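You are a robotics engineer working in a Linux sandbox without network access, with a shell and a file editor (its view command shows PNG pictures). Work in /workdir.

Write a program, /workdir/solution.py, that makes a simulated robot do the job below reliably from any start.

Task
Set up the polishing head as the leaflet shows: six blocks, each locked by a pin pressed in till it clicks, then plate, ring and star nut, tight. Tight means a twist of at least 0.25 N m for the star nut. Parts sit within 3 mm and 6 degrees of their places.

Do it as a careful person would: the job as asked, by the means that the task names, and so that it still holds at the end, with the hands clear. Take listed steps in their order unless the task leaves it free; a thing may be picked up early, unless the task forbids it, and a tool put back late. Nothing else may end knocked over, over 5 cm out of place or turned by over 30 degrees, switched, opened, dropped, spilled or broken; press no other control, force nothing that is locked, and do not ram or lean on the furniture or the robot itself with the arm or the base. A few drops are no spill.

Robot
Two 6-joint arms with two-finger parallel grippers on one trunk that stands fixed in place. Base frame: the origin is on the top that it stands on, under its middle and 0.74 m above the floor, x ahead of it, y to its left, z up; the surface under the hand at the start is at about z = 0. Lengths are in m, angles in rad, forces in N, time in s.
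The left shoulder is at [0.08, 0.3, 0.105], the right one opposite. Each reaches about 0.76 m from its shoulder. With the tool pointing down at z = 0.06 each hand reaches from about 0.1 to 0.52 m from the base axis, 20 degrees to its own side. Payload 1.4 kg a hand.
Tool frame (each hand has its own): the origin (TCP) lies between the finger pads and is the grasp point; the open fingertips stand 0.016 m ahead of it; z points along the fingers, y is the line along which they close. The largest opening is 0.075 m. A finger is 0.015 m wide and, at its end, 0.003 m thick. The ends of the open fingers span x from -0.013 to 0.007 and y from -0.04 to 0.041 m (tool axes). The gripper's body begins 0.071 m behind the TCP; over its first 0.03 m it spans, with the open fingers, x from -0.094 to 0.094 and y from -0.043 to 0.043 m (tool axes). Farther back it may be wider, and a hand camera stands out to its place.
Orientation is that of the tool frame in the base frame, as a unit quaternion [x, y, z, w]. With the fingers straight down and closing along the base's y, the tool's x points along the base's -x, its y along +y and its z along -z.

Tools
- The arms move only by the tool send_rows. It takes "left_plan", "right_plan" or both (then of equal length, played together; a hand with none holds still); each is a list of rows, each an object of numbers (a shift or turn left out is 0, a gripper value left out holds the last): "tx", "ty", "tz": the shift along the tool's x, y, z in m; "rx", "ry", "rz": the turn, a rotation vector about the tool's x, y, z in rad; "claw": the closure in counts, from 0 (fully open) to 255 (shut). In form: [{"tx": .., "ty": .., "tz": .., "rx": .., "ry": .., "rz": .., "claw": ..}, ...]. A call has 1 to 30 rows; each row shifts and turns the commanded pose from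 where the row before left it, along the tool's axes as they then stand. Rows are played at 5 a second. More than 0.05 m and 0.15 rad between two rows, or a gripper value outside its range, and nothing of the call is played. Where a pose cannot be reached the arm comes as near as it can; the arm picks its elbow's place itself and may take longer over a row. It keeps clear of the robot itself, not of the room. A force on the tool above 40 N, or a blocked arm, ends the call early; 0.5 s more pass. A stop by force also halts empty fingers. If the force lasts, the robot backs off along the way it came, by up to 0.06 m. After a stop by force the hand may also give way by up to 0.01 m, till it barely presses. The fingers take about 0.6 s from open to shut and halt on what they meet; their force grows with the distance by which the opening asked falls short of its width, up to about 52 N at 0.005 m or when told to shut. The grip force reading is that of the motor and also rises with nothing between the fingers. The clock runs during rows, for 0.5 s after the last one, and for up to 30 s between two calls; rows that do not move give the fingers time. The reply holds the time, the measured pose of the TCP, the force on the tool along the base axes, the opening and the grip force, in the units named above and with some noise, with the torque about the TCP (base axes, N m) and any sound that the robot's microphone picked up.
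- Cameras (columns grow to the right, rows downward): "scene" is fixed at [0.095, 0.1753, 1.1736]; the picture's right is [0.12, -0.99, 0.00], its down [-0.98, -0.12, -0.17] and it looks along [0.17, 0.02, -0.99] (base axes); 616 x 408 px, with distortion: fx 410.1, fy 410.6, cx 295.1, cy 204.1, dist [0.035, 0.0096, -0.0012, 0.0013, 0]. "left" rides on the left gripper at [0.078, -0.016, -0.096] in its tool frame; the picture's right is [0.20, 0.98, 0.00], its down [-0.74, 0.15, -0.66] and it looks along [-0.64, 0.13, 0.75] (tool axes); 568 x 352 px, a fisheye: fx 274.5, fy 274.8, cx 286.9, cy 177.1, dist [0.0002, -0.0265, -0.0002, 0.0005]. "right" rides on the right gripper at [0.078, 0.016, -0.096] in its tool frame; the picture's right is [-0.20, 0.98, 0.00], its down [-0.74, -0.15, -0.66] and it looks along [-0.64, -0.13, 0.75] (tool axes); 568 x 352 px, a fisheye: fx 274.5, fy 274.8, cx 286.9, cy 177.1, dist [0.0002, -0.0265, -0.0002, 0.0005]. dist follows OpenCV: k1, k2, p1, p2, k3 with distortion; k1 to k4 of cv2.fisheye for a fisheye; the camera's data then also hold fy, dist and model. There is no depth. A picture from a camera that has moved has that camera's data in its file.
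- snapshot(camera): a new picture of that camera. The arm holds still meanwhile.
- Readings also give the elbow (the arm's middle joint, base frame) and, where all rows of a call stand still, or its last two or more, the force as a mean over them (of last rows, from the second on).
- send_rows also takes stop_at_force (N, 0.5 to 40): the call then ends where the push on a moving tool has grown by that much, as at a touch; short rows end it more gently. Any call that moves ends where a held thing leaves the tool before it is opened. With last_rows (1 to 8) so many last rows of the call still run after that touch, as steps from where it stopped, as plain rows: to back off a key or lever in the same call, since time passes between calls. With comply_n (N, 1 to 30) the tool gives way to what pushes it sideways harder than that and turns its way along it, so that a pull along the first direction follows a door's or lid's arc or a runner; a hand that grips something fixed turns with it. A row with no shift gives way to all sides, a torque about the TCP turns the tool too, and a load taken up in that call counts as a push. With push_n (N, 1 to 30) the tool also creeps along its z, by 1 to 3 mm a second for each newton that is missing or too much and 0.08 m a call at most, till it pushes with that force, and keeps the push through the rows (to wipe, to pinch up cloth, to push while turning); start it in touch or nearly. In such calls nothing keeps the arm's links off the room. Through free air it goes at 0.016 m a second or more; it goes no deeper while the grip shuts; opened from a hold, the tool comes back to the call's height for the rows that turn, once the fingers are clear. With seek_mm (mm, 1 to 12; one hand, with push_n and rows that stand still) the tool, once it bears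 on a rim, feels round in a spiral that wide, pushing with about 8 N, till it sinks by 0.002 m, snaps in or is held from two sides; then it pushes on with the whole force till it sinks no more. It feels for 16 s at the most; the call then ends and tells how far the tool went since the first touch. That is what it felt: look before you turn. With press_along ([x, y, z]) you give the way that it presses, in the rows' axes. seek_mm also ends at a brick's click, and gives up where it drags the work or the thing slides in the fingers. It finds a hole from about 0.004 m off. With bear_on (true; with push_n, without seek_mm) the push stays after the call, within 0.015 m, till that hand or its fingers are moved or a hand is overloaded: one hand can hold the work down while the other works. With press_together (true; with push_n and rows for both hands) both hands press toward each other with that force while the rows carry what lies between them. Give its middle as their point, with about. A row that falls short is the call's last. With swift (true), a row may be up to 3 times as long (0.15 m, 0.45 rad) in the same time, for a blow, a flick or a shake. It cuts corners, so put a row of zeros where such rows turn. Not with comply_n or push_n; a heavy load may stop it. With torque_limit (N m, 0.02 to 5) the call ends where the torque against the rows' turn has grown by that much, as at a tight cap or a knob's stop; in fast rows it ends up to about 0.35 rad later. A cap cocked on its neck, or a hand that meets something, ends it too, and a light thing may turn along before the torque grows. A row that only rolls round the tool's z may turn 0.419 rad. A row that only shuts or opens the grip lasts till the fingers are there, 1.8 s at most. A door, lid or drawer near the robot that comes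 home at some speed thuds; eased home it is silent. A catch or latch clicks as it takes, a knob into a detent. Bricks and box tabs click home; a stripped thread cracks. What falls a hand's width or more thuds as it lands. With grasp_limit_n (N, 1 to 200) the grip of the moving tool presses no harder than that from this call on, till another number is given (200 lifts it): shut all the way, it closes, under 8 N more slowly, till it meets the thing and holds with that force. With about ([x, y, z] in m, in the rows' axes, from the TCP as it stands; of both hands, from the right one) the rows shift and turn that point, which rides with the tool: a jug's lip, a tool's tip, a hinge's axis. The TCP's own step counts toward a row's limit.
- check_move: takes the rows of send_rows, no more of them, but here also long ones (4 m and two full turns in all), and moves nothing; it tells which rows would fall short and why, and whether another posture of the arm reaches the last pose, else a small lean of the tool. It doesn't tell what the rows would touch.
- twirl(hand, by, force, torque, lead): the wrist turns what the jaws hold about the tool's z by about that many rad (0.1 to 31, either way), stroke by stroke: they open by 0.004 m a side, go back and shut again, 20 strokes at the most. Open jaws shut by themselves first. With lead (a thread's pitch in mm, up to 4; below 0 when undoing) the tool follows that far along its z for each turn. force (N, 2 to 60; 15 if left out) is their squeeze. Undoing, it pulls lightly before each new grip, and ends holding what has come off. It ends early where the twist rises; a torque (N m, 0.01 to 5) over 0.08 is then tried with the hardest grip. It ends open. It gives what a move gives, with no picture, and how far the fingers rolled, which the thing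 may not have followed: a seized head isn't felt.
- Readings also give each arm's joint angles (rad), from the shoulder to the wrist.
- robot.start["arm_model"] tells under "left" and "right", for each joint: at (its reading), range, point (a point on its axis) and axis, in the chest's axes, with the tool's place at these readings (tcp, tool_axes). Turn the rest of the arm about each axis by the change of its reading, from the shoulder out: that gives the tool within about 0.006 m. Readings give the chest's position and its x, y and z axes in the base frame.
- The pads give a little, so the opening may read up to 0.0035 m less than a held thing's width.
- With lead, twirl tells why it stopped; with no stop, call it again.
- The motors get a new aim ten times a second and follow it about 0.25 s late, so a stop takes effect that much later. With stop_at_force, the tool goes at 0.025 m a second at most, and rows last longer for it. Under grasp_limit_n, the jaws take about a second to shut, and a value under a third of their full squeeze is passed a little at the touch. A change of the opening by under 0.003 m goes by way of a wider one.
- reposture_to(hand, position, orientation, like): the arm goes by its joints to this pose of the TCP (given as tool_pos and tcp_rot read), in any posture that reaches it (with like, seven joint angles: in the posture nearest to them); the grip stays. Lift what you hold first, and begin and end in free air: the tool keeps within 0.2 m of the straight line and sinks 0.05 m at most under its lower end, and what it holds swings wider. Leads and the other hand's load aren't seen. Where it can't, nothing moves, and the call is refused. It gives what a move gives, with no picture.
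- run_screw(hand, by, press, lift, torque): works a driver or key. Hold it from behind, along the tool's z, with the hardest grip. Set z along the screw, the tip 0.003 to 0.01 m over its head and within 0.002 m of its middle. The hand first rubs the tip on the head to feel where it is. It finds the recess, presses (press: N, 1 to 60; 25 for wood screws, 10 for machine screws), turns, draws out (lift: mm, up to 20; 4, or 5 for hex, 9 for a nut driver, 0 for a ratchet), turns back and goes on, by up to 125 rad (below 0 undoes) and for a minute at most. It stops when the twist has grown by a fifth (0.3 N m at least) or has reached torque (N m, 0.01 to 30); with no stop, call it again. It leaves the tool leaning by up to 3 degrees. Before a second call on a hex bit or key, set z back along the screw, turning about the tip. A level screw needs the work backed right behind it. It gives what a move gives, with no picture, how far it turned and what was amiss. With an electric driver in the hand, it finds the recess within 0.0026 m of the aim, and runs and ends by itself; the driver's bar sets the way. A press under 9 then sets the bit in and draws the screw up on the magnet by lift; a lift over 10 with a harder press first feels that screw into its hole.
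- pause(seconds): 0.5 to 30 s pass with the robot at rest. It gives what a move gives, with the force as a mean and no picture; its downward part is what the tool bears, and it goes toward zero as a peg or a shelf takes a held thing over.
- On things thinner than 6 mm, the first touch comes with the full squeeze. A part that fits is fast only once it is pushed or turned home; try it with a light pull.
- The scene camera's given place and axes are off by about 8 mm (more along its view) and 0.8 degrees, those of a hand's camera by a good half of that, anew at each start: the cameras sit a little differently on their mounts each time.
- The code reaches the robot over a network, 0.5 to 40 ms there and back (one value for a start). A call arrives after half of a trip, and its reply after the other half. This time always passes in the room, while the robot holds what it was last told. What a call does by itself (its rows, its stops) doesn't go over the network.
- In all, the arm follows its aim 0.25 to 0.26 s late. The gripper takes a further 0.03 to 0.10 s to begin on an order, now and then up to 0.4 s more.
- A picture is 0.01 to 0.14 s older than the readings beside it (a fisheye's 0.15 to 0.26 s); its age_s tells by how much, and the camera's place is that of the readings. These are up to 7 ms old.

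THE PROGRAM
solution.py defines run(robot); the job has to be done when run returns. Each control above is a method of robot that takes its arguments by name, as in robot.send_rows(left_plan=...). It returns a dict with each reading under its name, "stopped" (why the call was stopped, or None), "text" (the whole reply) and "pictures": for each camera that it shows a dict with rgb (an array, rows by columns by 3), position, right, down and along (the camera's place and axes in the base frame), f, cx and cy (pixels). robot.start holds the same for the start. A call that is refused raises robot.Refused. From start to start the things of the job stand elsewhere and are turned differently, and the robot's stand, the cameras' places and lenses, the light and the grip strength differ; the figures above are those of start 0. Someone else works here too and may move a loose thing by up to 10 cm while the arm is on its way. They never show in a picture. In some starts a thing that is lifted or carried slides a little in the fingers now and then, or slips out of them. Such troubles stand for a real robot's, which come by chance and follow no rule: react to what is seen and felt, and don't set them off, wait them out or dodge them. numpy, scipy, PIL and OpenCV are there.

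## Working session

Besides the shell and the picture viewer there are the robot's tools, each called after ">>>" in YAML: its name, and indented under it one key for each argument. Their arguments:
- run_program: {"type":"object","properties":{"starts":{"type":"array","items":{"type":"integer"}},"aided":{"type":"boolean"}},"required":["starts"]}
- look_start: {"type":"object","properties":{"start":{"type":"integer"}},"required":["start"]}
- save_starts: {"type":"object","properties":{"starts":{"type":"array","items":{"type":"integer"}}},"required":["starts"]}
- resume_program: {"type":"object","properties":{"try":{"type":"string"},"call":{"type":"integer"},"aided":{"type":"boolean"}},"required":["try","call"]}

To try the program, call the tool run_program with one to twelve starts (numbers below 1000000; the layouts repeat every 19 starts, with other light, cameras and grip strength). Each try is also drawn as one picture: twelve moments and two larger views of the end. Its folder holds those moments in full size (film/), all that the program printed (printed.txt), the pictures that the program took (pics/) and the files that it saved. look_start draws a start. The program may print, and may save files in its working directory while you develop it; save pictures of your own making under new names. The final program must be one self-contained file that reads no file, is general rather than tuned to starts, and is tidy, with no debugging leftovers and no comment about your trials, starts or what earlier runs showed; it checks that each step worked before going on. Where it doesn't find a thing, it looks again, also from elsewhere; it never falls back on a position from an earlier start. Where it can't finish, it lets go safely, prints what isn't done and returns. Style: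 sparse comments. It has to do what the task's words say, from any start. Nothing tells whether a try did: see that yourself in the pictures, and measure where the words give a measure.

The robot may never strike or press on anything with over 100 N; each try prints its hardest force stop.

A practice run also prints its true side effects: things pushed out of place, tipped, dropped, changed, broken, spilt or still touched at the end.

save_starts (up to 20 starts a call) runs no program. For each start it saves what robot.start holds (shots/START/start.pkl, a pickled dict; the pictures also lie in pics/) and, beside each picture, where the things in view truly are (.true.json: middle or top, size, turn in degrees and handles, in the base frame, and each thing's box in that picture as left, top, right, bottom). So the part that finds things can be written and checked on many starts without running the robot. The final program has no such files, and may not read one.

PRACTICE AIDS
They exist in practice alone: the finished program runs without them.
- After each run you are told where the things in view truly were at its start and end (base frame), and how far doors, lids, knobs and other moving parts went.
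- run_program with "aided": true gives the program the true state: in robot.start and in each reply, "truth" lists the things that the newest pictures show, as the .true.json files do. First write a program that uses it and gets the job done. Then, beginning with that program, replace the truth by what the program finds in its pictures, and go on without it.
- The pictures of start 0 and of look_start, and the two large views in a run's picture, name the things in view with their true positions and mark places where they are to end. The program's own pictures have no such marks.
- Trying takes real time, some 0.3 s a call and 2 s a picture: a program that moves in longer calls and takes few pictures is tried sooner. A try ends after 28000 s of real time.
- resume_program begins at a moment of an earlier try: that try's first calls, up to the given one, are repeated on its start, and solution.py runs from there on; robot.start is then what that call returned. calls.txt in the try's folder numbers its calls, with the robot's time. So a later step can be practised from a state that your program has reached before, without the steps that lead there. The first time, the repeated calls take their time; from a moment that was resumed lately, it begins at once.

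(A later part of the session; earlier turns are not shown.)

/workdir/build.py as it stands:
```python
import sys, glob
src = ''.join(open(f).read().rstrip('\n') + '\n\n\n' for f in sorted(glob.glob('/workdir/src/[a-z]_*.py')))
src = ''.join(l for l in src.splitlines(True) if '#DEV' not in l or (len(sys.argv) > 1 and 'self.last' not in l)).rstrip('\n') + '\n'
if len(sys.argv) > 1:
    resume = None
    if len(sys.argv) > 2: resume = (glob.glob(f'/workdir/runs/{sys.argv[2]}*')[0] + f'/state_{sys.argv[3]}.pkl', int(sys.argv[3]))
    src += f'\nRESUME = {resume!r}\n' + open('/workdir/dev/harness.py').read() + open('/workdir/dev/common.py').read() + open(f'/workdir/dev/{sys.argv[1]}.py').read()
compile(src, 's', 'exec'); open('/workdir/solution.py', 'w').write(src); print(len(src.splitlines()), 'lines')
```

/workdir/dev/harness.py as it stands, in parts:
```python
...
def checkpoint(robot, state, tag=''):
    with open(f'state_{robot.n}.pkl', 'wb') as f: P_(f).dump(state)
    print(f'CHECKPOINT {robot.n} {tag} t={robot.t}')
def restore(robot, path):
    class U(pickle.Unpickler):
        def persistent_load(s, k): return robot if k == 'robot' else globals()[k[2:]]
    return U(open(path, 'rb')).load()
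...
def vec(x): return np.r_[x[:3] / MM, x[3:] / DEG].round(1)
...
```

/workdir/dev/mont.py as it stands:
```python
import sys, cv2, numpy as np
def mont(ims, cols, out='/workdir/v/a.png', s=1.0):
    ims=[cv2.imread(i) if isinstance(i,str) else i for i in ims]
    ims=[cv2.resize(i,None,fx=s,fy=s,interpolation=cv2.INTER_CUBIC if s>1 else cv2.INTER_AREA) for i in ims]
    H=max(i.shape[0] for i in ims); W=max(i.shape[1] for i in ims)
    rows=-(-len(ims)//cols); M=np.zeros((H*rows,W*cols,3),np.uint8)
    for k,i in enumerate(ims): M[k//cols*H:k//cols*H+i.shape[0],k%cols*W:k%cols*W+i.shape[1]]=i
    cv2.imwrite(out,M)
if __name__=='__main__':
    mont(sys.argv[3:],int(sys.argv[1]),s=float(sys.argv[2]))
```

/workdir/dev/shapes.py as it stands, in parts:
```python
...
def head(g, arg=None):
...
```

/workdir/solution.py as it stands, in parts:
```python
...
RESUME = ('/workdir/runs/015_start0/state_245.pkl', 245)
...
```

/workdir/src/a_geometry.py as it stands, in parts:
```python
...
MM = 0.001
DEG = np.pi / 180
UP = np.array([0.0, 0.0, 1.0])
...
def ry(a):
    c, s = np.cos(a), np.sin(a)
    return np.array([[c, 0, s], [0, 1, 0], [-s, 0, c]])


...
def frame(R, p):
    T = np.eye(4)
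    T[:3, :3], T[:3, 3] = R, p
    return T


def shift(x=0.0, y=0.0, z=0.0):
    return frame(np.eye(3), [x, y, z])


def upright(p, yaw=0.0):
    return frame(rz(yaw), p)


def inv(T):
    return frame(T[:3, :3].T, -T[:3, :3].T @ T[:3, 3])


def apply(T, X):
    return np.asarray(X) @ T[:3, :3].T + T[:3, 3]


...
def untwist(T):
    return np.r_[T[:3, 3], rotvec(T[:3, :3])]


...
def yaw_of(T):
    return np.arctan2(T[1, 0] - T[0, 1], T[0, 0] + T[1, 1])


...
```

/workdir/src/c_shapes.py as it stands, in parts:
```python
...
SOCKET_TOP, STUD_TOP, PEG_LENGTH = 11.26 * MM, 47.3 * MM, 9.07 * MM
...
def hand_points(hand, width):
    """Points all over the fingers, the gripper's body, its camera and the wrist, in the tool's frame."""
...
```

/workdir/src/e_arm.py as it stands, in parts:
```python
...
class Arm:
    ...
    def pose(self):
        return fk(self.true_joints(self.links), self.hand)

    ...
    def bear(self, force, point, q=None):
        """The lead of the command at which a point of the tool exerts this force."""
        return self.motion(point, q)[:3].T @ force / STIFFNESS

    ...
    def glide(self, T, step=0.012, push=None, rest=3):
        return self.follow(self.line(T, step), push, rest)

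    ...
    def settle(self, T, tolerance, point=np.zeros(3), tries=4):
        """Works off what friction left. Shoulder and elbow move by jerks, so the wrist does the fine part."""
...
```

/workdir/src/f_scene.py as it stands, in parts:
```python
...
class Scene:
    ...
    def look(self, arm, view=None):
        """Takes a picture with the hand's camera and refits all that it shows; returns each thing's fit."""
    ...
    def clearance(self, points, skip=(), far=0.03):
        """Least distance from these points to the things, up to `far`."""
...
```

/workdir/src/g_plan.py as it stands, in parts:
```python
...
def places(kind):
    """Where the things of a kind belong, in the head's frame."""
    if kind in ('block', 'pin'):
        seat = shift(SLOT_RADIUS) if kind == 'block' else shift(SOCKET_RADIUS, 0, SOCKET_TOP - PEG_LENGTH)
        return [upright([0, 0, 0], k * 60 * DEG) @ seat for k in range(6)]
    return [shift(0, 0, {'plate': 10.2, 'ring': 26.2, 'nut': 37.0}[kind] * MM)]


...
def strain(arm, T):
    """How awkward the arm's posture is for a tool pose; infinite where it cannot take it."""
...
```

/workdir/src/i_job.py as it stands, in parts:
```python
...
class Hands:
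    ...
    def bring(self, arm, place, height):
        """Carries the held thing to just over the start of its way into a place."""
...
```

View /workdir/start0/pics/000_scene.png

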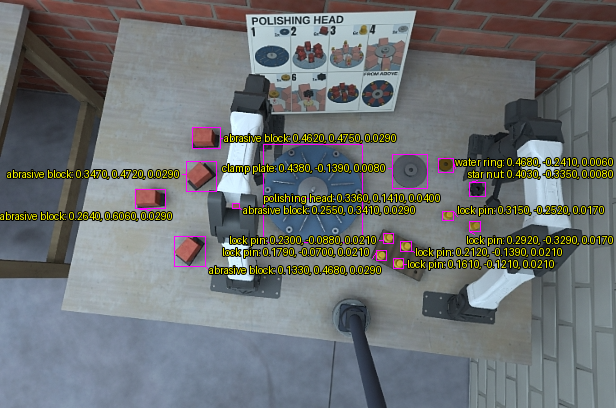

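```bash
cd /workdir && ls runs runs/018_start0 | head -120 && sed -n 1,200p runs/018_start0/printed.txt | cut -c1-230 | head -120
```

```text
runs:
002_start18
003_start18
004_start10
005_start10
006_start10
007_start10
008_start0
009_start0
010_start0
011_start0
012_start0
013_start0
014_start0
015_start0
016_start0
017_start0
018_start0

runs/018_start0:
calls.txt
film
film.png
fit_0250.jpg
fit_0253.jpg
fit_0258.jpg
fit_0264.jpg
fit_0270.jpg
fit_0273.jpg
fit_0281.jpg
fit_0284.jpg
fit_0289.jpg
fit_0291.jpg
fit_0296.jpg
fit_0298.jpg
fit_0301.jpg
fit_0305.jpg
fit_0309.jpg
fit_0312.jpg
fit_0322.jpg
fit_0325.jpg
fit_0329.jpg
fit_0331.jpg
fit_0336.jpg
fit_0338.jpg
fit_0343.jpg
fit_0345.jpg
fit_0350.jpg
fit_0357.jpg
fit_0363.jpg
fit_0366.jpg
fit_0381.jpg
fit_0384.jpg
fit_0389.jpg
fit_0395.jpg
fit_0401.jpg
fit_0404.jpg
fit_0411.jpg
fit_0414.jpg
fit_0419.jpg
fit_0421.jpg
fit_0426.jpg
fit_0430.jpg
fit_0434.jpg
fit_0437.jpg
fit_0444.jpg
fit_0447.jpg
fit_0452.jpg
fit_0456.jpg
fit_0462.jpg
fit_0465.jpg
fit_0480.jpg
fit_0483.jpg
fit_0498.jpg
log.pkl
pics
printed.txt
solution.py
state_252.pkl
state_264.pkl
state_278.pkl
state_283.pkl
state_305.pkl
state_317.pkl
state_324.pkl
state_357.pkl
state_376.pkl
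state_383.pkl
state_395.pkl
state_408.pkl
state_413.pkl
state_430.pkl
state_439.pkl
state_446.pkl
state_456.pkl
  [250] look right 0.6s he0:0.87/2 pi14:0.71/1 bl5:0.90/1 bl1:0.96/0 bl6:0.96/0 bl4:0.90/0 bl2:0.86/1 bl3:0.93/1
CHECKPOINT 252  t=365.3
  [253] look right 0.7s he0:0.74/1 pi14:0.88/1 bl5:0.87/1 bl1:0.83/1 bl4:0.91/1 bl3:0.83/1 bl2:0.97/0
   seen 365.3 [-0.3 12.1  5.8  2.8  1.  -0.1] lag [ 0.08 -1.91  1.17 -3.44  0.13 -0.45] F [1.7  7.09 1.82]
   settled 368.8 [-1.1 12.4  4.7  2.8  0.5 -0.1] lag [-0.41 -1.72  0.17 -3.89  0.16 -0.82] F [0.19 5.47 1.74]
  [256] send_rows: the right tool went since the first touch: [0.0001, 0.0008, -0.0038]
   seek 387.9 [ 0.6 11.1  0.8  2.3 -0.7  2.6] lag [-0.11  0.11  0.   -0.29 -0.23 -0.17] F [-1.2 -1.6  2.3]
  [258] look right 0.5s he0:0.78/1 pi14:0.98/1 bl5:0.89/1 bl1:0.81/2 bl4:0.95/1 bl3:0.85/0 bl2:0.96/0
   seen 387.9 [-0.1 12.   0.7  2.4 -0.2  2.7] lag [-0.11  0.11  0.   -0.29 -0.23 -0.17] F [-1.2 -1.6  2.3]
   pressed 391.3 [ 1.  11.2  1.   0.2 -0.3  3.2] lag [ 0.    0.23  0.   -0.06 -0.11 -0.11] F [0.7 0.5 3.3]
  [264] look right 0.6s he0:0.82/1 pi14:0.14/1! bl5:0.92/1 bl1:0.95/1 bl4:0.93/1 bl3:0.85/1 bl2:0.93/0
  left [ 0.8 11.4  1.4  0.2 -0.3  3.3] False
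CHECKPOINT 264  t=394.9
MOVE 13 [ 0.22 -0.14] left 1 tilt 14.999999999999995 0.0178 16.2s
  [270] look left 0.5s he0:0.97/2 pi9:1.00/1! pi12:1.00/1 pi10:1.00/0 pi13:0.97/1 bl4:0.82/0 pl7:1.00/1 ri8:0.55/0! nu15:0.92/0!
  [273] look left 0.3s pi10:0.98/2 pi12:0.98/1 pi13:0.95/1 pl7:1.00/1 pi11:0.71/1 ri8:0.50/0!
   grip miss [-0.1 -0.9  1.  -0.3 -0.3 -0.3] gap 12.0
   width 0.0163 miss [-0.6 -1.   1.  -0.3 -0.2 -0.3]
CHECKPOINT 278  t=435.9
  [281] look left 0.4s he0:0.99/1 pi13:0.98/1 bl3:1.00/1 bl2:0.94/2 pl7:0.99/1 ri8:0.77/0
CHECKPOINT 283  t=444.0
  [284] look left 0.6s he0:0.82/1 pi13:0.98/0 bl4:0.97/0 bl3:0.89/1 bl2:0.96/1 pl7:1.00/0 ri8:0.68/0
   seen 444.0 [-5.3 -4.4 46.6  0.9 -1.1  0. ] lag [-0.27  1.6   2.27 -4.38 -0.65  0.03] F [ 3.26 -1.23 10.77]
   settled 447.3 [-4.4 -4.4 48.1  1.2 -1.3  0. ] lag [ 0.44  5.55  1.96 -3.91 -0.63  0.44] F [-4.75  2.44 14.98]
  [287] send_rows: the left tool went since the first touch: [0.0025, -0.0007, -0.0383] | stopped in row 8 (left hand): it sank and bears again, or is held from two sides; the commanded pose is now the measured one
   seek 457.9 [-2.5 -1.9  7.1  0.1 -1.5  1. ] lag [0. 0. 0. 0. 0. 0.] F [-0.7  0.1  0.5]
  [289] look left 0.4s he0:0.95/1 bl4:0.80/2 bl3:0.98/2 bl2:0.93/1 pl7:0.99/1 ri8:0.75/0
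   seen 457.9 [-2.6 -2.3  8.   0.1 -1.6  1.1] lag [0. 0. 0. 0. 0. 0.] F [-0.7  0.1  0.5]
  [291] look left 0.5s he0:0.99/2 bl3:0.99/1 bl4:0.77/1 bl2:0.95/1 pi13:0.67/0! pl7:1.00/1 ri8:0.78/0
   seen 459.9 [-1.6  0.3  8.7 -0.2  0.2  0.2] lag [-0.34  1.61 -1.79  0.97  0.62 -0.51] F [-6.47  4.08 -2.39]
   settled 463.1 [-0.  -0.9  9.7 -0.1  0.3 -0.5] lag [-0.26 -0.65 -0.91  0.45 -0.57  0.31] F [-1.89  2.31 -2.83]
  [294] send_rows: the left tool went since the first touch: [0.0005, -0.0007, -0.0003]
   seek 482.2 [ 4.4  0.9  8.   3.  -4.3 -0.4] lag [-0.11  0.11  0.    0.    0.    0.  ] F [0.  0.6 2.7]
  [296] look left 0.5s he0:0.98/1 bl4:0.98/1 bl3:0.99/1 bl2:0.97/1 pl7:1.00/0 ri8:0.76/0
   seen 482.2 [ 3.9  0.6  8.1  3.  -4.2 -0.5] lag [-0.11  0.11  0.    0.    0.    0.  ] F [0.  0.6 2.7]
  [298] look left 0.7s he0:1.00/1 bl3:0.99/1 bl4:0.79/1 bl2:0.95/1 pi13:1.00/0! pl7:1.00/0 ri8:0.75/0
   seen 484.8 [ 0.9 -0.  10.4 -0.1  0.1 -0.1] lag [ 0.32  1.19 -1.26  0.8   0.57  0.61] F [-6.94  3.5  -2.51]
   settled 484.8 [ 0.9 -0.  10.4 -0.1  0.1 -0.1] lag [ 0.32  1.19 -1.26  0.8   0.57  0.61] F [-6.94  3.5  -2.51]
  [299] send_rows: the left tool went since the first touch: [0.0001, 0.0003, -0.005] | heard: snap | stopped in row 8 (left hand): it sank and bears again, or is held from two sides; the commanded pose is now the measured one
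   seek 495.4 [ 1.6  1.6 -0.6 -0.3 -0.4  0.2] lag [0.   0.   0.11 0.   0.   0.  ] F [0.5 0.4 1.3]
  [301] look left 0.4s he0:0.99/1 bl3:0.98/1 bl4:0.96/0 bl2:0.97/1 pl7:1.00/0 ri8:0.79/0
   seen 495.4 [ 1.2  1.4 -1.5 -0.4 -0.3  0.2] lag [0.   0.   0.11 0.   0.   0.  ] F [0.5 0.4 1.3]
  [305] look left 0.3s he0:0.99/0 bl3:0.91/1 bl4:1.00/1 bl2:0.95/1 pl7:1.00/0 ri8:0.78/0
  left [ 1.2  1.4 -1.5 -0.4 -0.3  0.2] True
CHECKPOINT 305  t=499.4
MOVE 9 [ 0.18 -0.07] left 3 tilt 0.0 0.0178 13.0s
  [309] look left 0.4s he0:0.88/2 pi9:1.00/1 pi10:0.97/1 pi12:0.94/0 bl5:0.97/2 bl1:0.85/0 bl4:0.87/0 bl3:0.80/1 bl2:0.80/0!
  [312] look left 0.4s he0:1.00/1 pi9:0.98/1 pi10:0.98/1 pi12:1.00/0 bl5:0.78/1 bl4:0.88/1
   grip miss [-0.3  0.2  0.5  0.3 -0.1  0.3] gap 12.0
   width 0.0165 miss [-0.3 -0.4  1.   0.2 -0.1  0.3]
CHECKPOINT 317  t=528.5
  [322] look left 0.5s he0:0.92/1 pi9:0.95/1 bl6:0.99/3 bl1:0.93/1 bl2:1.00/1
CHECKPOINT 324  t=540.6
  [325] look left 0.5s he0:0.99/0 bl6:0.99/2 pi9:0.79/0! bl1:0.95/1 bl2:0.96/0
   seen 540.6 [-2.6 -0.   8.5  0.5  1.1  0.2] lag [-0.    0.71  0.3  -0.4  -0.68  0.02] F [-0.21  0.77  1.62]
   settled 542.5 [-0.5 -0.3  9.2  0.2  0.5  0.3] lag [ 0.34 -1.07  0.19 -0.45 -0.24 -0.25] F [ 2.75 -0.54  0.17]
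  [327] send_rows: the left tool went since the first touch: [0.0008, -0.0004, -0.0001]
   seek 560.9 [ 1.6 -3.6  6.4 -2.7 -1.2 -0. ] lag [0.   0.06 0.   0.   0.29 0.11] F [-0.5  0.   2.2]
  [329] look left 0.4s he0:1.00/1 bl6:0.99/1 pi9:0.86/0! bl1:0.97/1 bl2:1.00/0
   seen 560.9 [ 2.3 -3.7  6.8 -2.9 -1.2  0.1] lag [0.   0.06 0.   0.   0.29 0.11] F [-0.5  0.   2.2]
  [331] look left 0.5s he0:0.99/0 bl6:0.99/1 pi9:0.62/0! bl2:1.00/1 bl1:1.00/1
   seen 563.1 [ 0.8 -1.3 12.3 -0.1  0.3 -0.3] lag [-0.33  0.71 -1.07  0.67  0.35  0.53] F [-4.43  0.54 -2.  ]
   settled 566.2 [-0.6 -0.8 12.3  0.   0.6 -0.4] lag [-0.38  0.59 -0.96  0.6   0.58 -0.56] F [-2.77  0.01 -1.87]
  [334] send_rows: the left tool went since the first touch: [0.0008, -0.0003, 0.0]
   seek 585.1 [ 2.1 -2.6  6.7 -0.3  0.2 -1.4] lag [-0.11  0.    0.11 -0.11  0.11 -0.06] F [-1.   0.1  2.5]
  [336] look left 0.3s he0:0.99/1 bl6:0.99/1 pi9:0.69/0! bl2:1.00/0 bl1:1.00/1
   seen 585.1 [ 1.9 -2.3  6.6 -0.3  0.2 -1.5] lag [-0.11  0.    0.11 -0.11  0.11 -0.06] F [-1.   0.1  2.5]
  [338] look left 0.4s he0:1.00/1 bl6:0.98/1 pi9:0.80/0! bl1:1.00/1 bl2:1.00/0
   seen 587.0 [ 0.8 -1.5 14.4 -0.4 -0.4 -0.1] lag [ 0.44 -0.71 -1.31  0.92  0.43  0.44] F [-0.5  -0.31 -2.96]
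   settled 590.2 [ 0.6 -0.8 10.6  0.2  0.6 -0.1] lag [ 0.34  0.43 -0.9  -0.31  0.41 -0.42] F [-3.99 -0.66 -1.69]
  [341] send_rows: the left tool went since the first touch: [0.0007, -0.0003, 0.0]
   seek 608.8 [ 8.4 -5.2  6.9 -2.4 -1.5 -0.4] lag [0.   0.11 0.11 0.06 0.23 0.11] F [1.3 0.4 3. ]
  [343] look left 0.3s he0:0.99/1 bl6:0.99/1 pi9:0.79/0! bl2:0.98/1 bl1:1.00/1
   seen 608.8 [ 8.4 -5.2  6.7 -2.4 -1.4 -0.3] lag [0.   0.11 0.11 0.06 0.23 0.11] F [1.3 0.4 3. ]
  [345] look left 0.3s he0:1.00/1 bl6:0.98/1 pi9:0.87/0! bl1:1.00/1 bl2:1.00/0
   seen 610.9 [ 0.4 -0.7 13.2 -0.1 -0.  -0.1] lag [-0.25 -0.96 -1.22  0.78  0.42  0.37] F [-0.14  0.8  -2.92]
   settled 613.9 [ 0.8 -0.3 11.3  0.3  0.6  0.1] lag [ 0.28  0.52 -0.76 -0.36  0.41 -0.55] F [-4.53 -0.6  -2.03]
  [348] send_rows: the left tool went since the first touch: [0.0008, -0.0003, 0.0]
   seek 632.5 [ 8.4 -4.3  6.7 -2.  -1.  -0.5] lag [-0.06  0.11  0.    0.    0.17  0.23] F [-0.3  1.6  2.3]
  [350] look left 0.3s he0:0.98/1 bl6:0.99/0 pi9:0.86/0! bl2:1.00/0 bl1:1.00/1
   seen 632.5 [ 8.5 -5.1  6.7 -2.2 -1.  -0.4] lag [-0.06  0.11  0.    0.    0.17  0.23] F [-0.3  1.6  2.3]
   pressed 637.5 [ 1.6 -1.6  6.8 -1.2 -1.9  0. ] lag [-0.11  0.11  0.   -0.11  0.23  0.11] F [-1.7  0.9  3. ]
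  [357] look left 0.4s he0:0.90/1 bl6:0.99/2 bl1:1.00/1 bl2:1.00/0
  left [ 0.8 -2.3  7.2 -1.3 -1.8 -0.2] False
CHECKPOINT 357  t=641.1
MOVE 11 [ 0.29 -0.33] right 5 tilt 29.99999999999999 0.0178 10.0s
  [363] look right 0.2s pi11:0.97/1 nu15:0.89/0 ri8:0.47/0! pl7:0.96/2
  [366] look right 0.2s pi11:0.92/1 nu15:0.91/0 ri8:0.51/0! pl7:0.97/2
   grip miss [-3.2  0.3  0.2  0.2  0.5  0.2] gap 12.0
   width 0.0166 miss [-3.2  0.6  0.2  0.2  0.5  0.2]
CHECKPOINT 376  t=676.2
  [381] look right 0.4s he0:0.96/1 pi11:0.76/1 bl5:0.93/2 bl1:0.90/0 bl4:0.89/1 bl6:0.88/0 bl3:0.69/0! bl2:1.00/1 pl7:1.00/1
CHECKPOINT 383  t=686.9
  [384] look right 0.6s he0:0.85/1 pi11:0.89/1 bl5:0.90/2 bl1:0.81/1 bl4:0.88/1 bl6:0.78/0 bl2:0.83/0! pl7:0.95/1
   seen 686.9 [ 1.4  3.2 11.6  0.6 -0.4  0. ] lag [ 1.09 -0.    0.87 -0.32 -0.27 -1.06] F [0.17 0.34 1.9 ]
   settled 690.2 [-0.4  2.5 12.   0.5  0.   0. ] lag [ 0.86 -0.    0.87 -0.33  0.86 -0.96] F [-0.13  0.46  1.37]
  [387] send_rows: the right tool went since the first touch: [-0.0014, 0.0011, -0.0035]
   seek 708.5 [-1.4 -2.3  6.  -1.6  2.2  1.2] lag [-0.11  0.11  0.    0.11 -0.11  0.11] F [-0.1  0.1  0.2]
  [389] look right 0.6s he0:0.91/1 pi11:0.95/1 bl5:0.70/1 bl1:0.86/1 bl4:0.83/1 bl6:0.86/0! bl2:0.82/0! pl7:0.98/1
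   seen 708.5 [-0.8 -0.3  5.7 -1.   1.8  1.1] lag [-0.11  0.11  0.    0.11 -0.11  0.11] F [-0.1  0.1  0.2]
  [390] send_rows: heard: snap
   pressed 712.0 [-1.7 -0.1  0.7 -1.3  3.7  1.4] lag [ 0.    0.17  0.11 -0.06 -0.11 -0.17] F [-0.3 -0.4  3.2]
  [395] look right 0.6s he0:0.95/1 pi11:1.00/1 bl5:0.72/1 bl1:0.88/1 bl4:0.91/0 bl6:0.83/0 bl2:0.85/0 pl7:0.98/0
  left [-0.8 -0.4  0.3 -0.4  3.3  1.4] True
CHECKPOINT 395  t=715.6
MOVE 10 [ 0.16 -0.13] left 0 tilt 7.999999999999981 0.0178 7.1s
  [401] look left 0.3s he0:0.95/1 pi10:1.00/2 pi12:0.94/0 bl4:0.79/0 pl7:1.00/1
  [404] look left 0.2s pi10:1.00/2 pi12:1.00/1 pl7:1.00/2 ri8:0.47/0!
   grip miss [ 1.2  0.1 -0.9  0.1  0.   0. ] gap 12.0
   width 0.0168 miss [ 1.2  0.1 -0.9  0.1  0.   0. ]
CHECKPOINT 408  t=746.2
  [411] look left 0.6s he0:0.93/0 pi10:1.00/1 bl4:0.85/2 bl3:1.00/2 pi13:1.00/0! pi12:0.97/0 pl7:1.00/1 nu15:0.91/0
CHECKPOINT 413  t=753.9
  [414] look left 0.6s he0:0.98/1 bl4:0.90/3 bl5:0.37/1! pi10:1.00/0! bl3:0.97/1 pi12:0.85/1 pl7:1.00/1 nu15:1.00/0!
   seen 753.9 [-0.1 -0.8 14.8  0.  -0.3 -0.1] lag [ 0.22 -0.79  0.05 -0.34  0.21 -0.48] F [ 3.36 -4.75  1.37]
   settled 757.2 [ 0.7  1.2 13.7  0.4 -0.3 -0.3] lag [-0.24  1.37  0.05  0.69  0.5  -0.11] F [-0.95  0.94  0.85]
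  [417] send_rows: the left tool went since the first touch: [0.0008, -0.0001, 0.0]
   seek 775.7 [-0.6 -2.1  8.9  0.8 -0.1 -0.3] lag [-0.11  0.11  0.11  0.    0.11  0.  ] F [ 0.  -0.7  2. ]
  [419] look left 0.5s he0:0.90/2 bl4:0.81/2 bl5:0.29/1! pi10:1.00/0! bl3:0.97/1 pi12:0.83/0 pl7:1.00/0
   seen 775.7 [-1.8 -2.2  7.9  0.6  0.1 -0.1] lag [-0.11  0.11  0.11  0.    0.11  0.  ] F [ 0.  -0.7  2. ]
```

```bash
cd /workdir && sed -n 120,175p runs/018_start0/printed.txt | cut -c1-230; cat > dev/x11.py <<'E'
def main(robot):
    hs, m = restore(robot, RESUME[0]); sc = hs.scene; arm = m.arm; t = m.thing
    seat = hs.bring(arm, places('pin')[m.place], 0.012); checkpoint(robot, (hs, arm, seat))
    ahead = -arm.pose[:3, 0]; y0 = np.arctan2(ahead[1], ahead[0])
    for psi, ang, side, N in ((0, 15, 0, 3), (0, 15, 1.2, 3), (0, 15, -1.2, 3), (0, 15, 2.2, 3), (0, 15, -2.2, 3), (180, 15, 0, 3), (180, 15, 1.5, 3), (180, 15, -1.5, 3), (90, 15, 0, 3), (270, 15, 0, 3)):
        turn = y0 + psi * DEG - yaw_of(sc.head.pose @ seat)
        rim = seat @ upright([0, 0, PEG_LENGTH], turn)
        def at(x, y, h, a): return sc.head.pose @ rim @ frame(ry(a * DEG), np.array([x, y, h]) * MM) @ upright([0, 0, 0], -turn) @ inv(t.T)
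        def off(): return untwist(inv(sc.head.pose @ rim) @ t.pose @ upright([0, 0, 0], turn))
        def rel(tag): print('  ', tag, arm.robot.t, vec(off()), 'lag', (arm.command - arm.q) / DEG)
        T = at(-3, side, 1, ang); gap = sc.clearance(apply(T, hand_points(arm.hand, round(arm.width, 3))), [t]); print('TRY', psi, ang, side, 'strain', strain(arm, T), 'gap', gap / MM)
        if strain(arm, T) == np.inf or gap < 2 * MM: continue
        u = (sc.head.pose @ rim)[:3, 0]; p = t.T[:3, 3]
        arm.glide(at(-3, side, 5, ang), .005); sc.look(arm); rel('seen')
        arm.settle(at(-3, side, 3, ang), np.array([.6, .6, 1.5, 35, 35, 100]) * MM, p, 3); rel('settled')
        arm.glide(at(-3, side, 0, ang), .0015, arm.bear(-N * UP, p)); rel('down')
        arm.glide(at(2, side, -.5, ang), .001, arm.bear(-N * UP + 1.5 * u, p)); rel('slid')
        arm.glide(at(0, 0, -3, 0), .0008, arm.bear(-N * UP + .5 * u, p)); rel('upright')
        sc.look(arm); rel('seen')
        arm.glide(shift(0, 0, .012) @ arm.pose, .003); arm.glide(at(0, 0, 6, 0), .004)
E
python3 build.py x11 018 439
```

```text
   seen 775.7 [-1.8 -2.2  7.9  0.6  0.1 -0.1] lag [-0.11  0.11  0.11  0.    0.11  0.  ] F [ 0.  -0.7  2. ]
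  [421] look left 0.6s he0:0.98/1 bl4:0.96/3 bl5:0.25/1! pi10:1.00/0! bl3:0.99/1 pi12:0.78/1 pl7:1.00/0 nu15:0.92/0!
   seen 777.8 [ 1.   0.3 13.1  0.4 -0.4 -0.2] lag [ 0.26  1.41 -1.66  1.06 -0.35  0.59] F [-5.16  4.94 -2.2 ]
   settled 781.0 [ 0.2  1.5 12.5  0.3 -0.3  0. ] lag [-0.32  1.17 -0.92  0.91 -0.41  0.36] F [-3.29  3.78 -1.29]
  [424] send_rows: the left tool went since the first touch: [0.0002, -0.0026, -0.0082] | heard: snap | stopped in row 8 (left hand): it sank and bears again, or is held from two sides; the commanded pose is now the measured one
   seek 794.4 [ 1.6  2.  -0.4  0.7 -0.   0.3] lag [-0.11  0.    0.    0.    0.    0.11] F [-0.3 -0.1  0.6]
  [426] look left 0.6s he0:0.91/1 bl4:0.93/2 bl3:0.97/1 pi12:0.78/0 pl7:1.00/0
   seen 794.4 [ 1.6  1.4 -0.4  0.6  0.   0.3] lag [-0.11  0.    0.    0.    0.    0.11] F [-0.3 -0.1  0.6]
  [430] look left 0.6s he0:0.97/1 bl4:0.98/3 bl5:0.21/0! bl3:0.95/2 pi10:1.00/0 pi12:0.82/0 pl7:1.00/0 nu15:0.86/0
  left [ 1.4  1.  -0.3  0.1  0.6  0.3] True
CHECKPOINT 430  t=798.6
MOVE 12 [ 0.23 -0.09] left 2 tilt 7.999999999999981 0.0178 2.5s
  [434] look left 0.5s he0:0.89/1 bl5:0.82/2 pi12:1.00/1 bl4:0.88/3 pi10:1.00/2 bl3:0.64/0! pl7:1.00/1 nu15:0.96/0
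  [437] look left 0.3s pi12:0.98/1 pi10:0.94/1 bl4:0.68/1 pl7:1.00/1 nu15:1.00/0!
   grip miss [ 1.   0.2  0.1 -0.1  0.1 -0.1] gap 12.0
   width 0.0163 miss [-0.6 -0.5  0.1  0.1 -0.3 -0.4]
CHECKPOINT 439  t=813.3
  [444] look left 0.4s he0:0.93/1 pi12:0.93/1 bl2:1.00/1 bl6:0.98/1
CHECKPOINT 446  t=824.2
  [447] look left 0.5s he0:0.99/1 bl2:0.97/2 pi12:0.94/0 bl3:0.69/2 bl6:0.97/1
   seen 824.2 [ 0.7  1.  21.  -0.1 -0.7  0.1] lag [-0.36 -0.79  0.96 -1.13  0.5   0.61] F [ 4.61 -0.4   1.27]
   settled 827.4 [-0.3  1.2  8.9  0.   0.6  0.1] lag [-0.44 -1.29 -0.02 -0.5   0.16  0.5 ] F [ 5.01 -0.59  0.82]
  [450] send_rows: the left tool went since the first touch: [-0.0005, 0.0001, -0.0046] | heard: snap | stopped in row 8 (left hand): it sank and bears again, or is held from two sides; the commanded pose is now the measured one
   seek 834.6 [ 1.1  1.2 -1.1 -0.  -1.7  0.1] lag [0. 0. 0. 0. 0. 0.] F [-0.7  0.   0.9]
  [452] look left 0.4s he0:0.73/3 bl2:0.81/3 bl3:0.75/3 bl6:0.79/2
   seen 834.6 [ 1.1  0.5 -0.3  0.  -1.8 -0.1] lag [0. 0. 0. 0. 0. 0.] F [-0.7  0.   0.9]
  [456] look left 0.5s he0:0.99/1 bl2:0.98/2 bl3:0.37/1! bl6:0.97/1 pi12:1.00/1
  left [ 1.1  0.7 -0.2 -0.8 -1.8 -0.1] True
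CHECKPOINT 456  t=838.7
MOVE 7 [ 0.44 -0.14] right 0 tilt 29.99999999999999 0.0316 0.9s
  [462] look right 0.6s pi10:0.91/1 pl7:0.99/1 nu15:0.83/1 ri8:0.45/1! bl4:0.86/0 bl3:0.83/1 pi13:0.57/0! bl2:0.45/1!
  [465] look right 0.3s pl7:0.94/1 ri8:0.79/3 pi13:0.82/1 bl3:0.45/1!
   grip miss [-0.6  0.7 -0.6  0.2  0.1  0.1] gap 12.0
   width 0.0351 miss [-0.3 -1.4 -1.1 -0.3 -0.1 -0.1]
TROUBLE the plate was not gripped as planned
MOVE 7 [ 0.44 -0.14] right 0 tilt 29.99999999999999 0.0316 0.9s
  [480] look right 0.5s pi10:0.97/1 pl7:1.00/3 nu15:0.17/0! ri8:0.27/1! bl4:0.86/1 bl3:0.89/0 pi13:0.57/0! bl2:0.71/0
  [483] look right 0.2s pl7:0.92/1 ri8:0.66/3 pi13:0.56/0! bl3:0.55/1!
   grip miss [-1.8  3.3  0.7  0.   0.1  0.3] gap 12.0
   width 0.0355 miss [-1.6  1.3  0.6 -0.1  0.1  0. ]
TROUBLE the plate was not gripped as planned
MOVE 7 [ 0.44 -0.14] right 0 tilt 29.99999999999999 0.0316 1.0s
  [498] look right 0.6s pi10:0.97/1 pl7:0.35/2! nu15:0.89/1 ri8:0.53/0! bl4:0.83/0 bl3:0.89/0 pi13:0.61/1 bl2:0.67/0
TROUBLE the plate is not where it was
Traceback (most recent call last):
  File "solution.py", line 1245, in run
    try: main(robot)
         ~~~~^^^^^^^
  File "solution.py", line 1312, in main
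    m = fetch(hs, kind); plug(hs, m.arm, places(kind)[0]); m.thing.place = 0; checkpoint(robot, hs)
                                  ^^^^^
AttributeError: 'NoneType' object has no attribute 'arm'

END calls 501 sim 904.8 real 928 waiting 847
1324 lines
```

>>> resume_program:
  try: "runs/018_start0"
  call: 439

```text
start 0: the program ran to its end; ended at 943 s after 56 calls; force stops 0; side effects: ph pin3 is still touched; picture: runs/019_start0/film.png
truly, at the start (base frame, m): polishing head middle [0.336, 0.141, 0.04], turned -85.0 degrees; abrasive block middle [0.255, 0.341, 0.029], turned 178.0 degrees; abrasive block middle [0.133, 0.468, 0.029], turned 149.0 degrees; abrasive block middle [0.264, 0.606, 0.029], turned 96.0 degrees; abrasive block middle [0.408, 0.356, 0.029], turned 40.0 degrees; abrasive block middle [0.347, 0.472, 0.029], turned -40.0 degrees; abrasive block middle [0.462, 0.475, 0.029], turned 94.0 degrees; clamp plate middle [0.438, -0.139, 0.008], turned -13.0 degrees; water ring middle [0.468, -0.241, 0.006], turned -103.0 degrees; lock pin middle [0.179, -0.07, 0.021], turned -109.0 degrees; lock pin middle [0.161, -0.121, 0.021], turned -109.0 degrees; lock pin middle [0.292, -0.329, 0.017], turned -169.0 degrees; lock pin middle [0.23, -0.088, 0.021], turned -109.0 degrees; lock pin middle [0.212, -0.139, 0.021], turned -109.0 degrees; lock pin middle [0.315, -0.252, 0.017], turned 117.0 degrees; star nut middle [0.403, -0.335, 0.008], turned -25.0 degrees
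truly, at the end (base frame, m): polishing head middle [0.336, 0.141, 0.04], turned -85.0 degrees; abrasive block middle [0.263, 0.175, 0.061], turned 155.0 degrees; abrasive block middle [0.403, 0.187, 0.061], turned 35.0 degrees; abrasive block middle [0.41, 0.106, 0.061], turned -25.0 degrees; abrasive block middle [0.343, 0.059, 0.061], turned -86.0 degrees; abrasive block middle [0.27, 0.094, 0.061], turned -145.0 degrees; abrasive block middle [0.33, 0.222, 0.061], turned 95.0 degrees; clamp plate middle [0.438, -0.139, 0.008], turned -13.0 degrees; water ring middle [0.468, -0.241, 0.006], turned -103.0 degrees; lock pin middle [0.164, 0.207, 0.014], turned -72.0 degrees; lock pin middle [0.347, 0.012, 0.053], turned -116.0 degrees; lock pin middle [0.234, 0.069, 0.059], turned -124.0 degrees; lock pin middle [0.438, 0.215, 0.073], turned -4.0 degrees; lock pin middle [0.454, 0.085, 0.05], turned -65.0 degrees; lock pin middle [0.123, 0.222, 0.012], turned 11.0 degrees; star nut middle [0.403, -0.335, 0.008], turned -25.0 degrees
]
  [455] look left 0.3s he0:1.00/1 bl2:0.95/2 bl3:0.84/2 pi12:1.00/0! bl6:0.97/1
   seen 845.3 [-1.8 -0.3 -4.  -0.3  0.  -0.1] lag [ 0.16  1.5  -0.19  1.59 -1.8  -0.42]
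TRY 180 15 1.5 strain 0.23952996267269028 gap 2.8314852115784475
  [459] look left 0.6s he0:0.97/1 bl3:1.00/1 bl2:0.98/2 bl6:0.91/1
   seen 852.5 [-2.3 -1.1  4.2 -0.5 14.8 -0.3] lag [-0.44 -1.39  0.75 -0.81  0.54  0.74]
   settled 855.8 [-2.6  1.1  3.5 -0.1 15.1 -0.2] lag [-0.27  0.95  0.47 -0.75 -0.64  0.59]
   down 857.6 [-1.9  0.4 -1.6 -0.3 14.6 -0.1] lag [ 0.27  1.78  1.34 -0.33 -0.81  0.56]
   slid 859.7 [-1.5  0.4 -2.1  0.1 15.1  0. ] lag [-1.17 -0.66  1.32  2.01 -1.04  1.04]
   upright 875.2 [-2.1 -1.7 -5.9  0.2 -0.2  0.1] lag [-0.14  2.03 -1.04  2.58 -1.02 -0.07]
  [467] look left 0.5s he0:0.95/1 bl2:0.94/1 bl3:1.00/1 pi12:0.92/0! bl6:0.99/1
   seen 875.2 [-1.7 -0.2 -4.3  0.6 -0.2 -0.2] lag [-0.14  2.03 -1.04  2.58 -1.02 -0.07]
TRY 180 15 -1.5 strain 0.23604564851402057 gap 2.8318809288741567
  [471] look left 0.5s he0:0.82/2 bl3:0.20/1! bl2:0.68/3 bl6:0.96/1
   seen 882.3 [-3.1 -2.6  5.1  0.2 15.1 -0.2] lag [-0.64 -0.99  0.17 -0.24  0.78  0.67]
   settled 886.8 [-4.8 -2.1  1.6  0.1 15.3 -0.4] lag [-0.79  1.13 -0.11  1.09  0.75 -0.08]
   down 888.4 [-3.9 -2.   0.4 -0.  15.2 -0.1] lag [-0.56  2.06  1.04  1.54 -0.62  0.84]
   slid 890.7 [-1.3 -0.5  0.7  0.7 15.6  0.5] lag [-1.08 -0.02  0.96  3.49 -2.19  0.58]
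   upright 906.7 [-0.9 -2.  -5.6  0.6 -0.6  0.1] lag [-0.22  2.25 -1.39  2.77 -0.51  0.08]
  [480] look left 0.5s he0:0.99/1 bl2:0.94/0 bl3:1.00/1 pi12:0.92/0! bl6:0.99/1
   seen 906.7 [-1.7 -0.2 -4.1  1.  -0.4  0.1] lag [-0.22  2.25 -1.39  2.77 -0.51  0.08]
TRY 90 15 0 strain 0.10533806804549324 gap 11.735764121915851
  [484] look left 0.4s he0:0.78/1 bl2:0.98/2 bl6:0.93/1 pi12:0.93/0! bl3:0.83/1!
   seen 914.0 [ 2.7 -0.8  5.4  0.2 14.7 -0.3] lag [-0.27 -0.79  0.18 -0.82 -0.45  0.38]
   settled 918.4 [-1.4 -1.5  3.2 -0.4 14.9 -0.9] lag [-0.85  1.22 -0.1  -0.49  0.36  0.96]
   down 920.2 [-0.1  0.5  0.1 -0.1 14.7 -0.6] lag [-0.84  2.33  0.69 -0.03  0.26  1.36]
   slid 921.9 [ 2.2 -0.1 -0.9  0.1 15.5  0. ] lag [ 0.16 -0.02  0.72  2.03  2.07  0.37]
   upright 937.9 [16.8  5.2 -7.3  0.1 -2.8 -0.3] lag [-0.68  3.17 -4.14  2.18  0.32  1.12]
  [493] look left 0.5s he0:0.99/1 bl2:0.95/1 bl3:0.97/1 bl6:1.00/1
   seen 937.9 [17.2  3.7 -6.6  0.  -2.6 -0.2] lag [-0.68  3.17 -4.14  2.18  0.32  1.12]
TRY 270 15 0 strain inf gap 11.953081038237782
END calls 495 sim 942.7 real 237 waiting 231
```

```bash
cd /workdir && head -40 runs/019_start0/printed.txt | cut -c1-200; cd dev && python3 mont.py 3 0.55 ../runs/019_start0/fit_04{44,49,55,59,67,71,80,84,93}.jpg; ls ../runs/019_start0/
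```

```text
  [444] look left 0.3s he0:0.93/1 pi12:1.00/1 bl2:1.00/1 bl6:0.98/1
CHECKPOINT 446  t=820.4
TRY 0 15 0 strain inf gap 18.246327387585584
TRY 0 15 1.2 strain inf gap 18.239092710529928
TRY 0 15 -1.2 strain inf gap 18.25356206464124
TRY 0 15 2.2 strain inf gap 18.23306381298351
TRY 0 15 -2.2 strain inf gap 18.25959096218755
TRY 180 15 0 strain 0.23455246273594016 gap 2.7890050344436847
  [448] look left 0.4s he0:0.98/1 bl3:0.98/1 bl2:0.93/3 bl6:0.86/1
   seen 823.7 [-2.5 -0.6  3.  -0.1 14.7  0.1] lag [-0.3  -1.33  0.6  -0.77  0.68  0.31]
   settled 825.5 [-3.   0.1  3.2  0.1 14.8  0.1] lag [-0.28 -1.13  0.59 -0.73  0.56  0.37]
   down 827.3 [-2.4 -0.3 -1.6  0.1 14.8 -0.2] lag [-0.35 -0.12  0.78  0.24  0.39 -0.3 ]
   slid 829.4 [-2.6  0.7 -0.8  0.4 15.4 -0.1] lag [-0.99 -0.39  1.4   3.68 -1.14  0.98]
   upright 845.3 [-0.5 -1.7 -5.6 -0.8 -0.2  0. ] lag [ 0.16  1.5  -0.19  1.59 -1.8  -0.42]
  [455] look left 0.3s he0:1.00/1 bl2:0.95/2 bl3:0.84/2 pi12:1.00/0! bl6:0.97/1
   seen 845.3 [-1.8 -0.3 -4.  -0.3  0.  -0.1] lag [ 0.16  1.5  -0.19  1.59 -1.8  -0.42]
TRY 180 15 1.5 strain 0.23952996267269028 gap 2.8314852115784475
  [459] look left 0.6s he0:0.97/1 bl3:1.00/1 bl2:0.98/2 bl6:0.91/1
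   seen 852.5 [-2.3 -1.1  4.2 -0.5 14.8 -0.3] lag [-0.44 -1.39  0.75 -0.81  0.54  0.74]
   settled 855.8 [-2.6  1.1  3.5 -0.1 15.1 -0.2] lag [-0.27  0.95  0.47 -0.75 -0.64  0.59]
   down 857.6 [-1.9  0.4 -1.6 -0.3 14.6 -0.1] lag [ 0.27  1.78  1.34 -0.33 -0.81  0.56]
   slid 859.7 [-1.5  0.4 -2.1  0.1 15.1  0. ] lag [-1.17 -0.66  1.32  2.01 -1.04  1.04]
   upright 875.2 [-2.1 -1.7 -5.9  0.2 -0.2  0.1] lag [-0.14  2.03 -1.04  2.58 -1.02 -0.07]
  [467] look left 0.5s he0:0.95/1 bl2:0.94/1 bl3:1.00/1 pi12:0.92/0! bl6:0.99/1
   seen 875.2 [-1.7 -0.2 -4.3  0.6 -0.2 -0.2] lag [-0.14  2.03 -1.04  2.58 -1.02 -0.07]
TRY 180 15 -1.5 strain 0.23604564851402057 gap 2.8318809288741567
  [471] look left 0.5s he0:0.82/2 bl3:0.20/1! bl2:0.68/3 bl6:0.96/1
   seen 882.3 [-3.1 -2.6  5.1  0.2 15.1 -0.2] lag [-0.64 -0.99  0.17 -0.24  0.78  0.67]
   settled 886.8 [-4.8 -2.1  1.6  0.1 15.3 -0.4] lag [-0.79  1.13 -0.11  1.09  0.75 -0.08]
   down 888.4 [-3.9 -2.   0.4 -0.  15.2 -0.1] lag [-0.56  2.06  1.04  1.54 -0.62  0.84]
   slid 890.7 [-1.3 -0.5  0.7  0.7 15.6  0.5] lag [-1.08 -0.02  0.96  3.49 -2.19  0.58]
   upright 906.7 [-0.9 -2.  -5.6  0.6 -0.6  0.1] lag [-0.22  2.25 -1.39  2.77 -0.51  0.08]
  [480] look left 0.5s he0:0.99/1 bl2:0.94/0 bl3:1.00/1 pi12:0.92/0! bl6:0.99/1
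   seen 906.7 [-1.7 -0.2 -4.1  1.  -0.4  0.1] lag [-0.22  2.25 -1.39  2.77 -0.51  0.08]
TRY 90 15 0 strain 0.10533806804549324 gap 11.735764121915851
  [484] look left 0.4s he0:0.78/1 bl2:0.98/2 bl6:0.93/1 pi12:0.93/0! bl3:0.83/1!
   seen 914.0 [ 2.7 -0.8  5.4  0.2 14.7 -0.3] lag [-0.27 -0.79  0.18 -0.82 -0.45  0.38]
   settled 918.4 [-1.4 -1.5  3.2 -0.4 14.9 -0.9] lag [-0.85  1.22 -0.1  -0.49  0.36  0.96]
   down 920.2 [-0.1  0.5  0.1 -0.1 14.7 -0.6] lag [-0.84  2.33  0.69 -0.03  0.26  1.36]
   slid 921.9 [ 2.2 -0.1 -0.9  0.1 15.5  0. ] lag [ 0.16 -0.02  0.72  2.03  2.07  0.37]
calls.txt
film
film.png
fit_0444.jpg
fit_0448.jpg
fit_0455.jpg
fit_0459.jpg
fit_0467.jpg
fit_0471.jpg
fit_0480.jpg
fit_0484.jpg
fit_0493.jpg
log.pkl
pics
printed.txt
solution.py
state_446.pkl[ WARN:0@0.038] global loadsave.cpp:275 findDecoder imread_('../runs/019_start0/fit_0449.jpg'): can't open/read file: check file path/integrity
Traceback (most recent call last):
  File "/workdir/dev/mont.py", line 10, in <module>
    mont(sys.argv[3:],int(sys.argv[1]),s=float(sys.argv[2]))
    ~~~~^^^^^^^^^^^^^^^^^^^^^^^^^^^^^^^^^^^^^^^^^^^^^^^^^^^^
  File "/workdir/dev/mont.py", line 4, in mont
    ims=[cv2.resize(i,None,fx=s,fy=s,interpolation=cv2.INTER_CUBIC if s>1 else cv2.INTER_AREA) for i in ims]
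         ~~~~~~~~~~^^^^^^^^^^^^^^^^^^^^^^^^^^^^^^^^^^^^^^^^^^^^^^^^^^^^^^^^^^^^^^^^^^^^^^^^^^^
cv2.error: OpenCV(4.12.0) /io/opencv/modules/imgproc/src/resize.cpp:4208: error: (-215:Assertion failed) !ssize.empty() in function 'resize'
```

```bash
cd /workdir/dev && python3 mont.py 2 0.75 ../runs/019_start0/fit_04{48,55,71,80,84,93}.jpg
```

```text
(no output)
```

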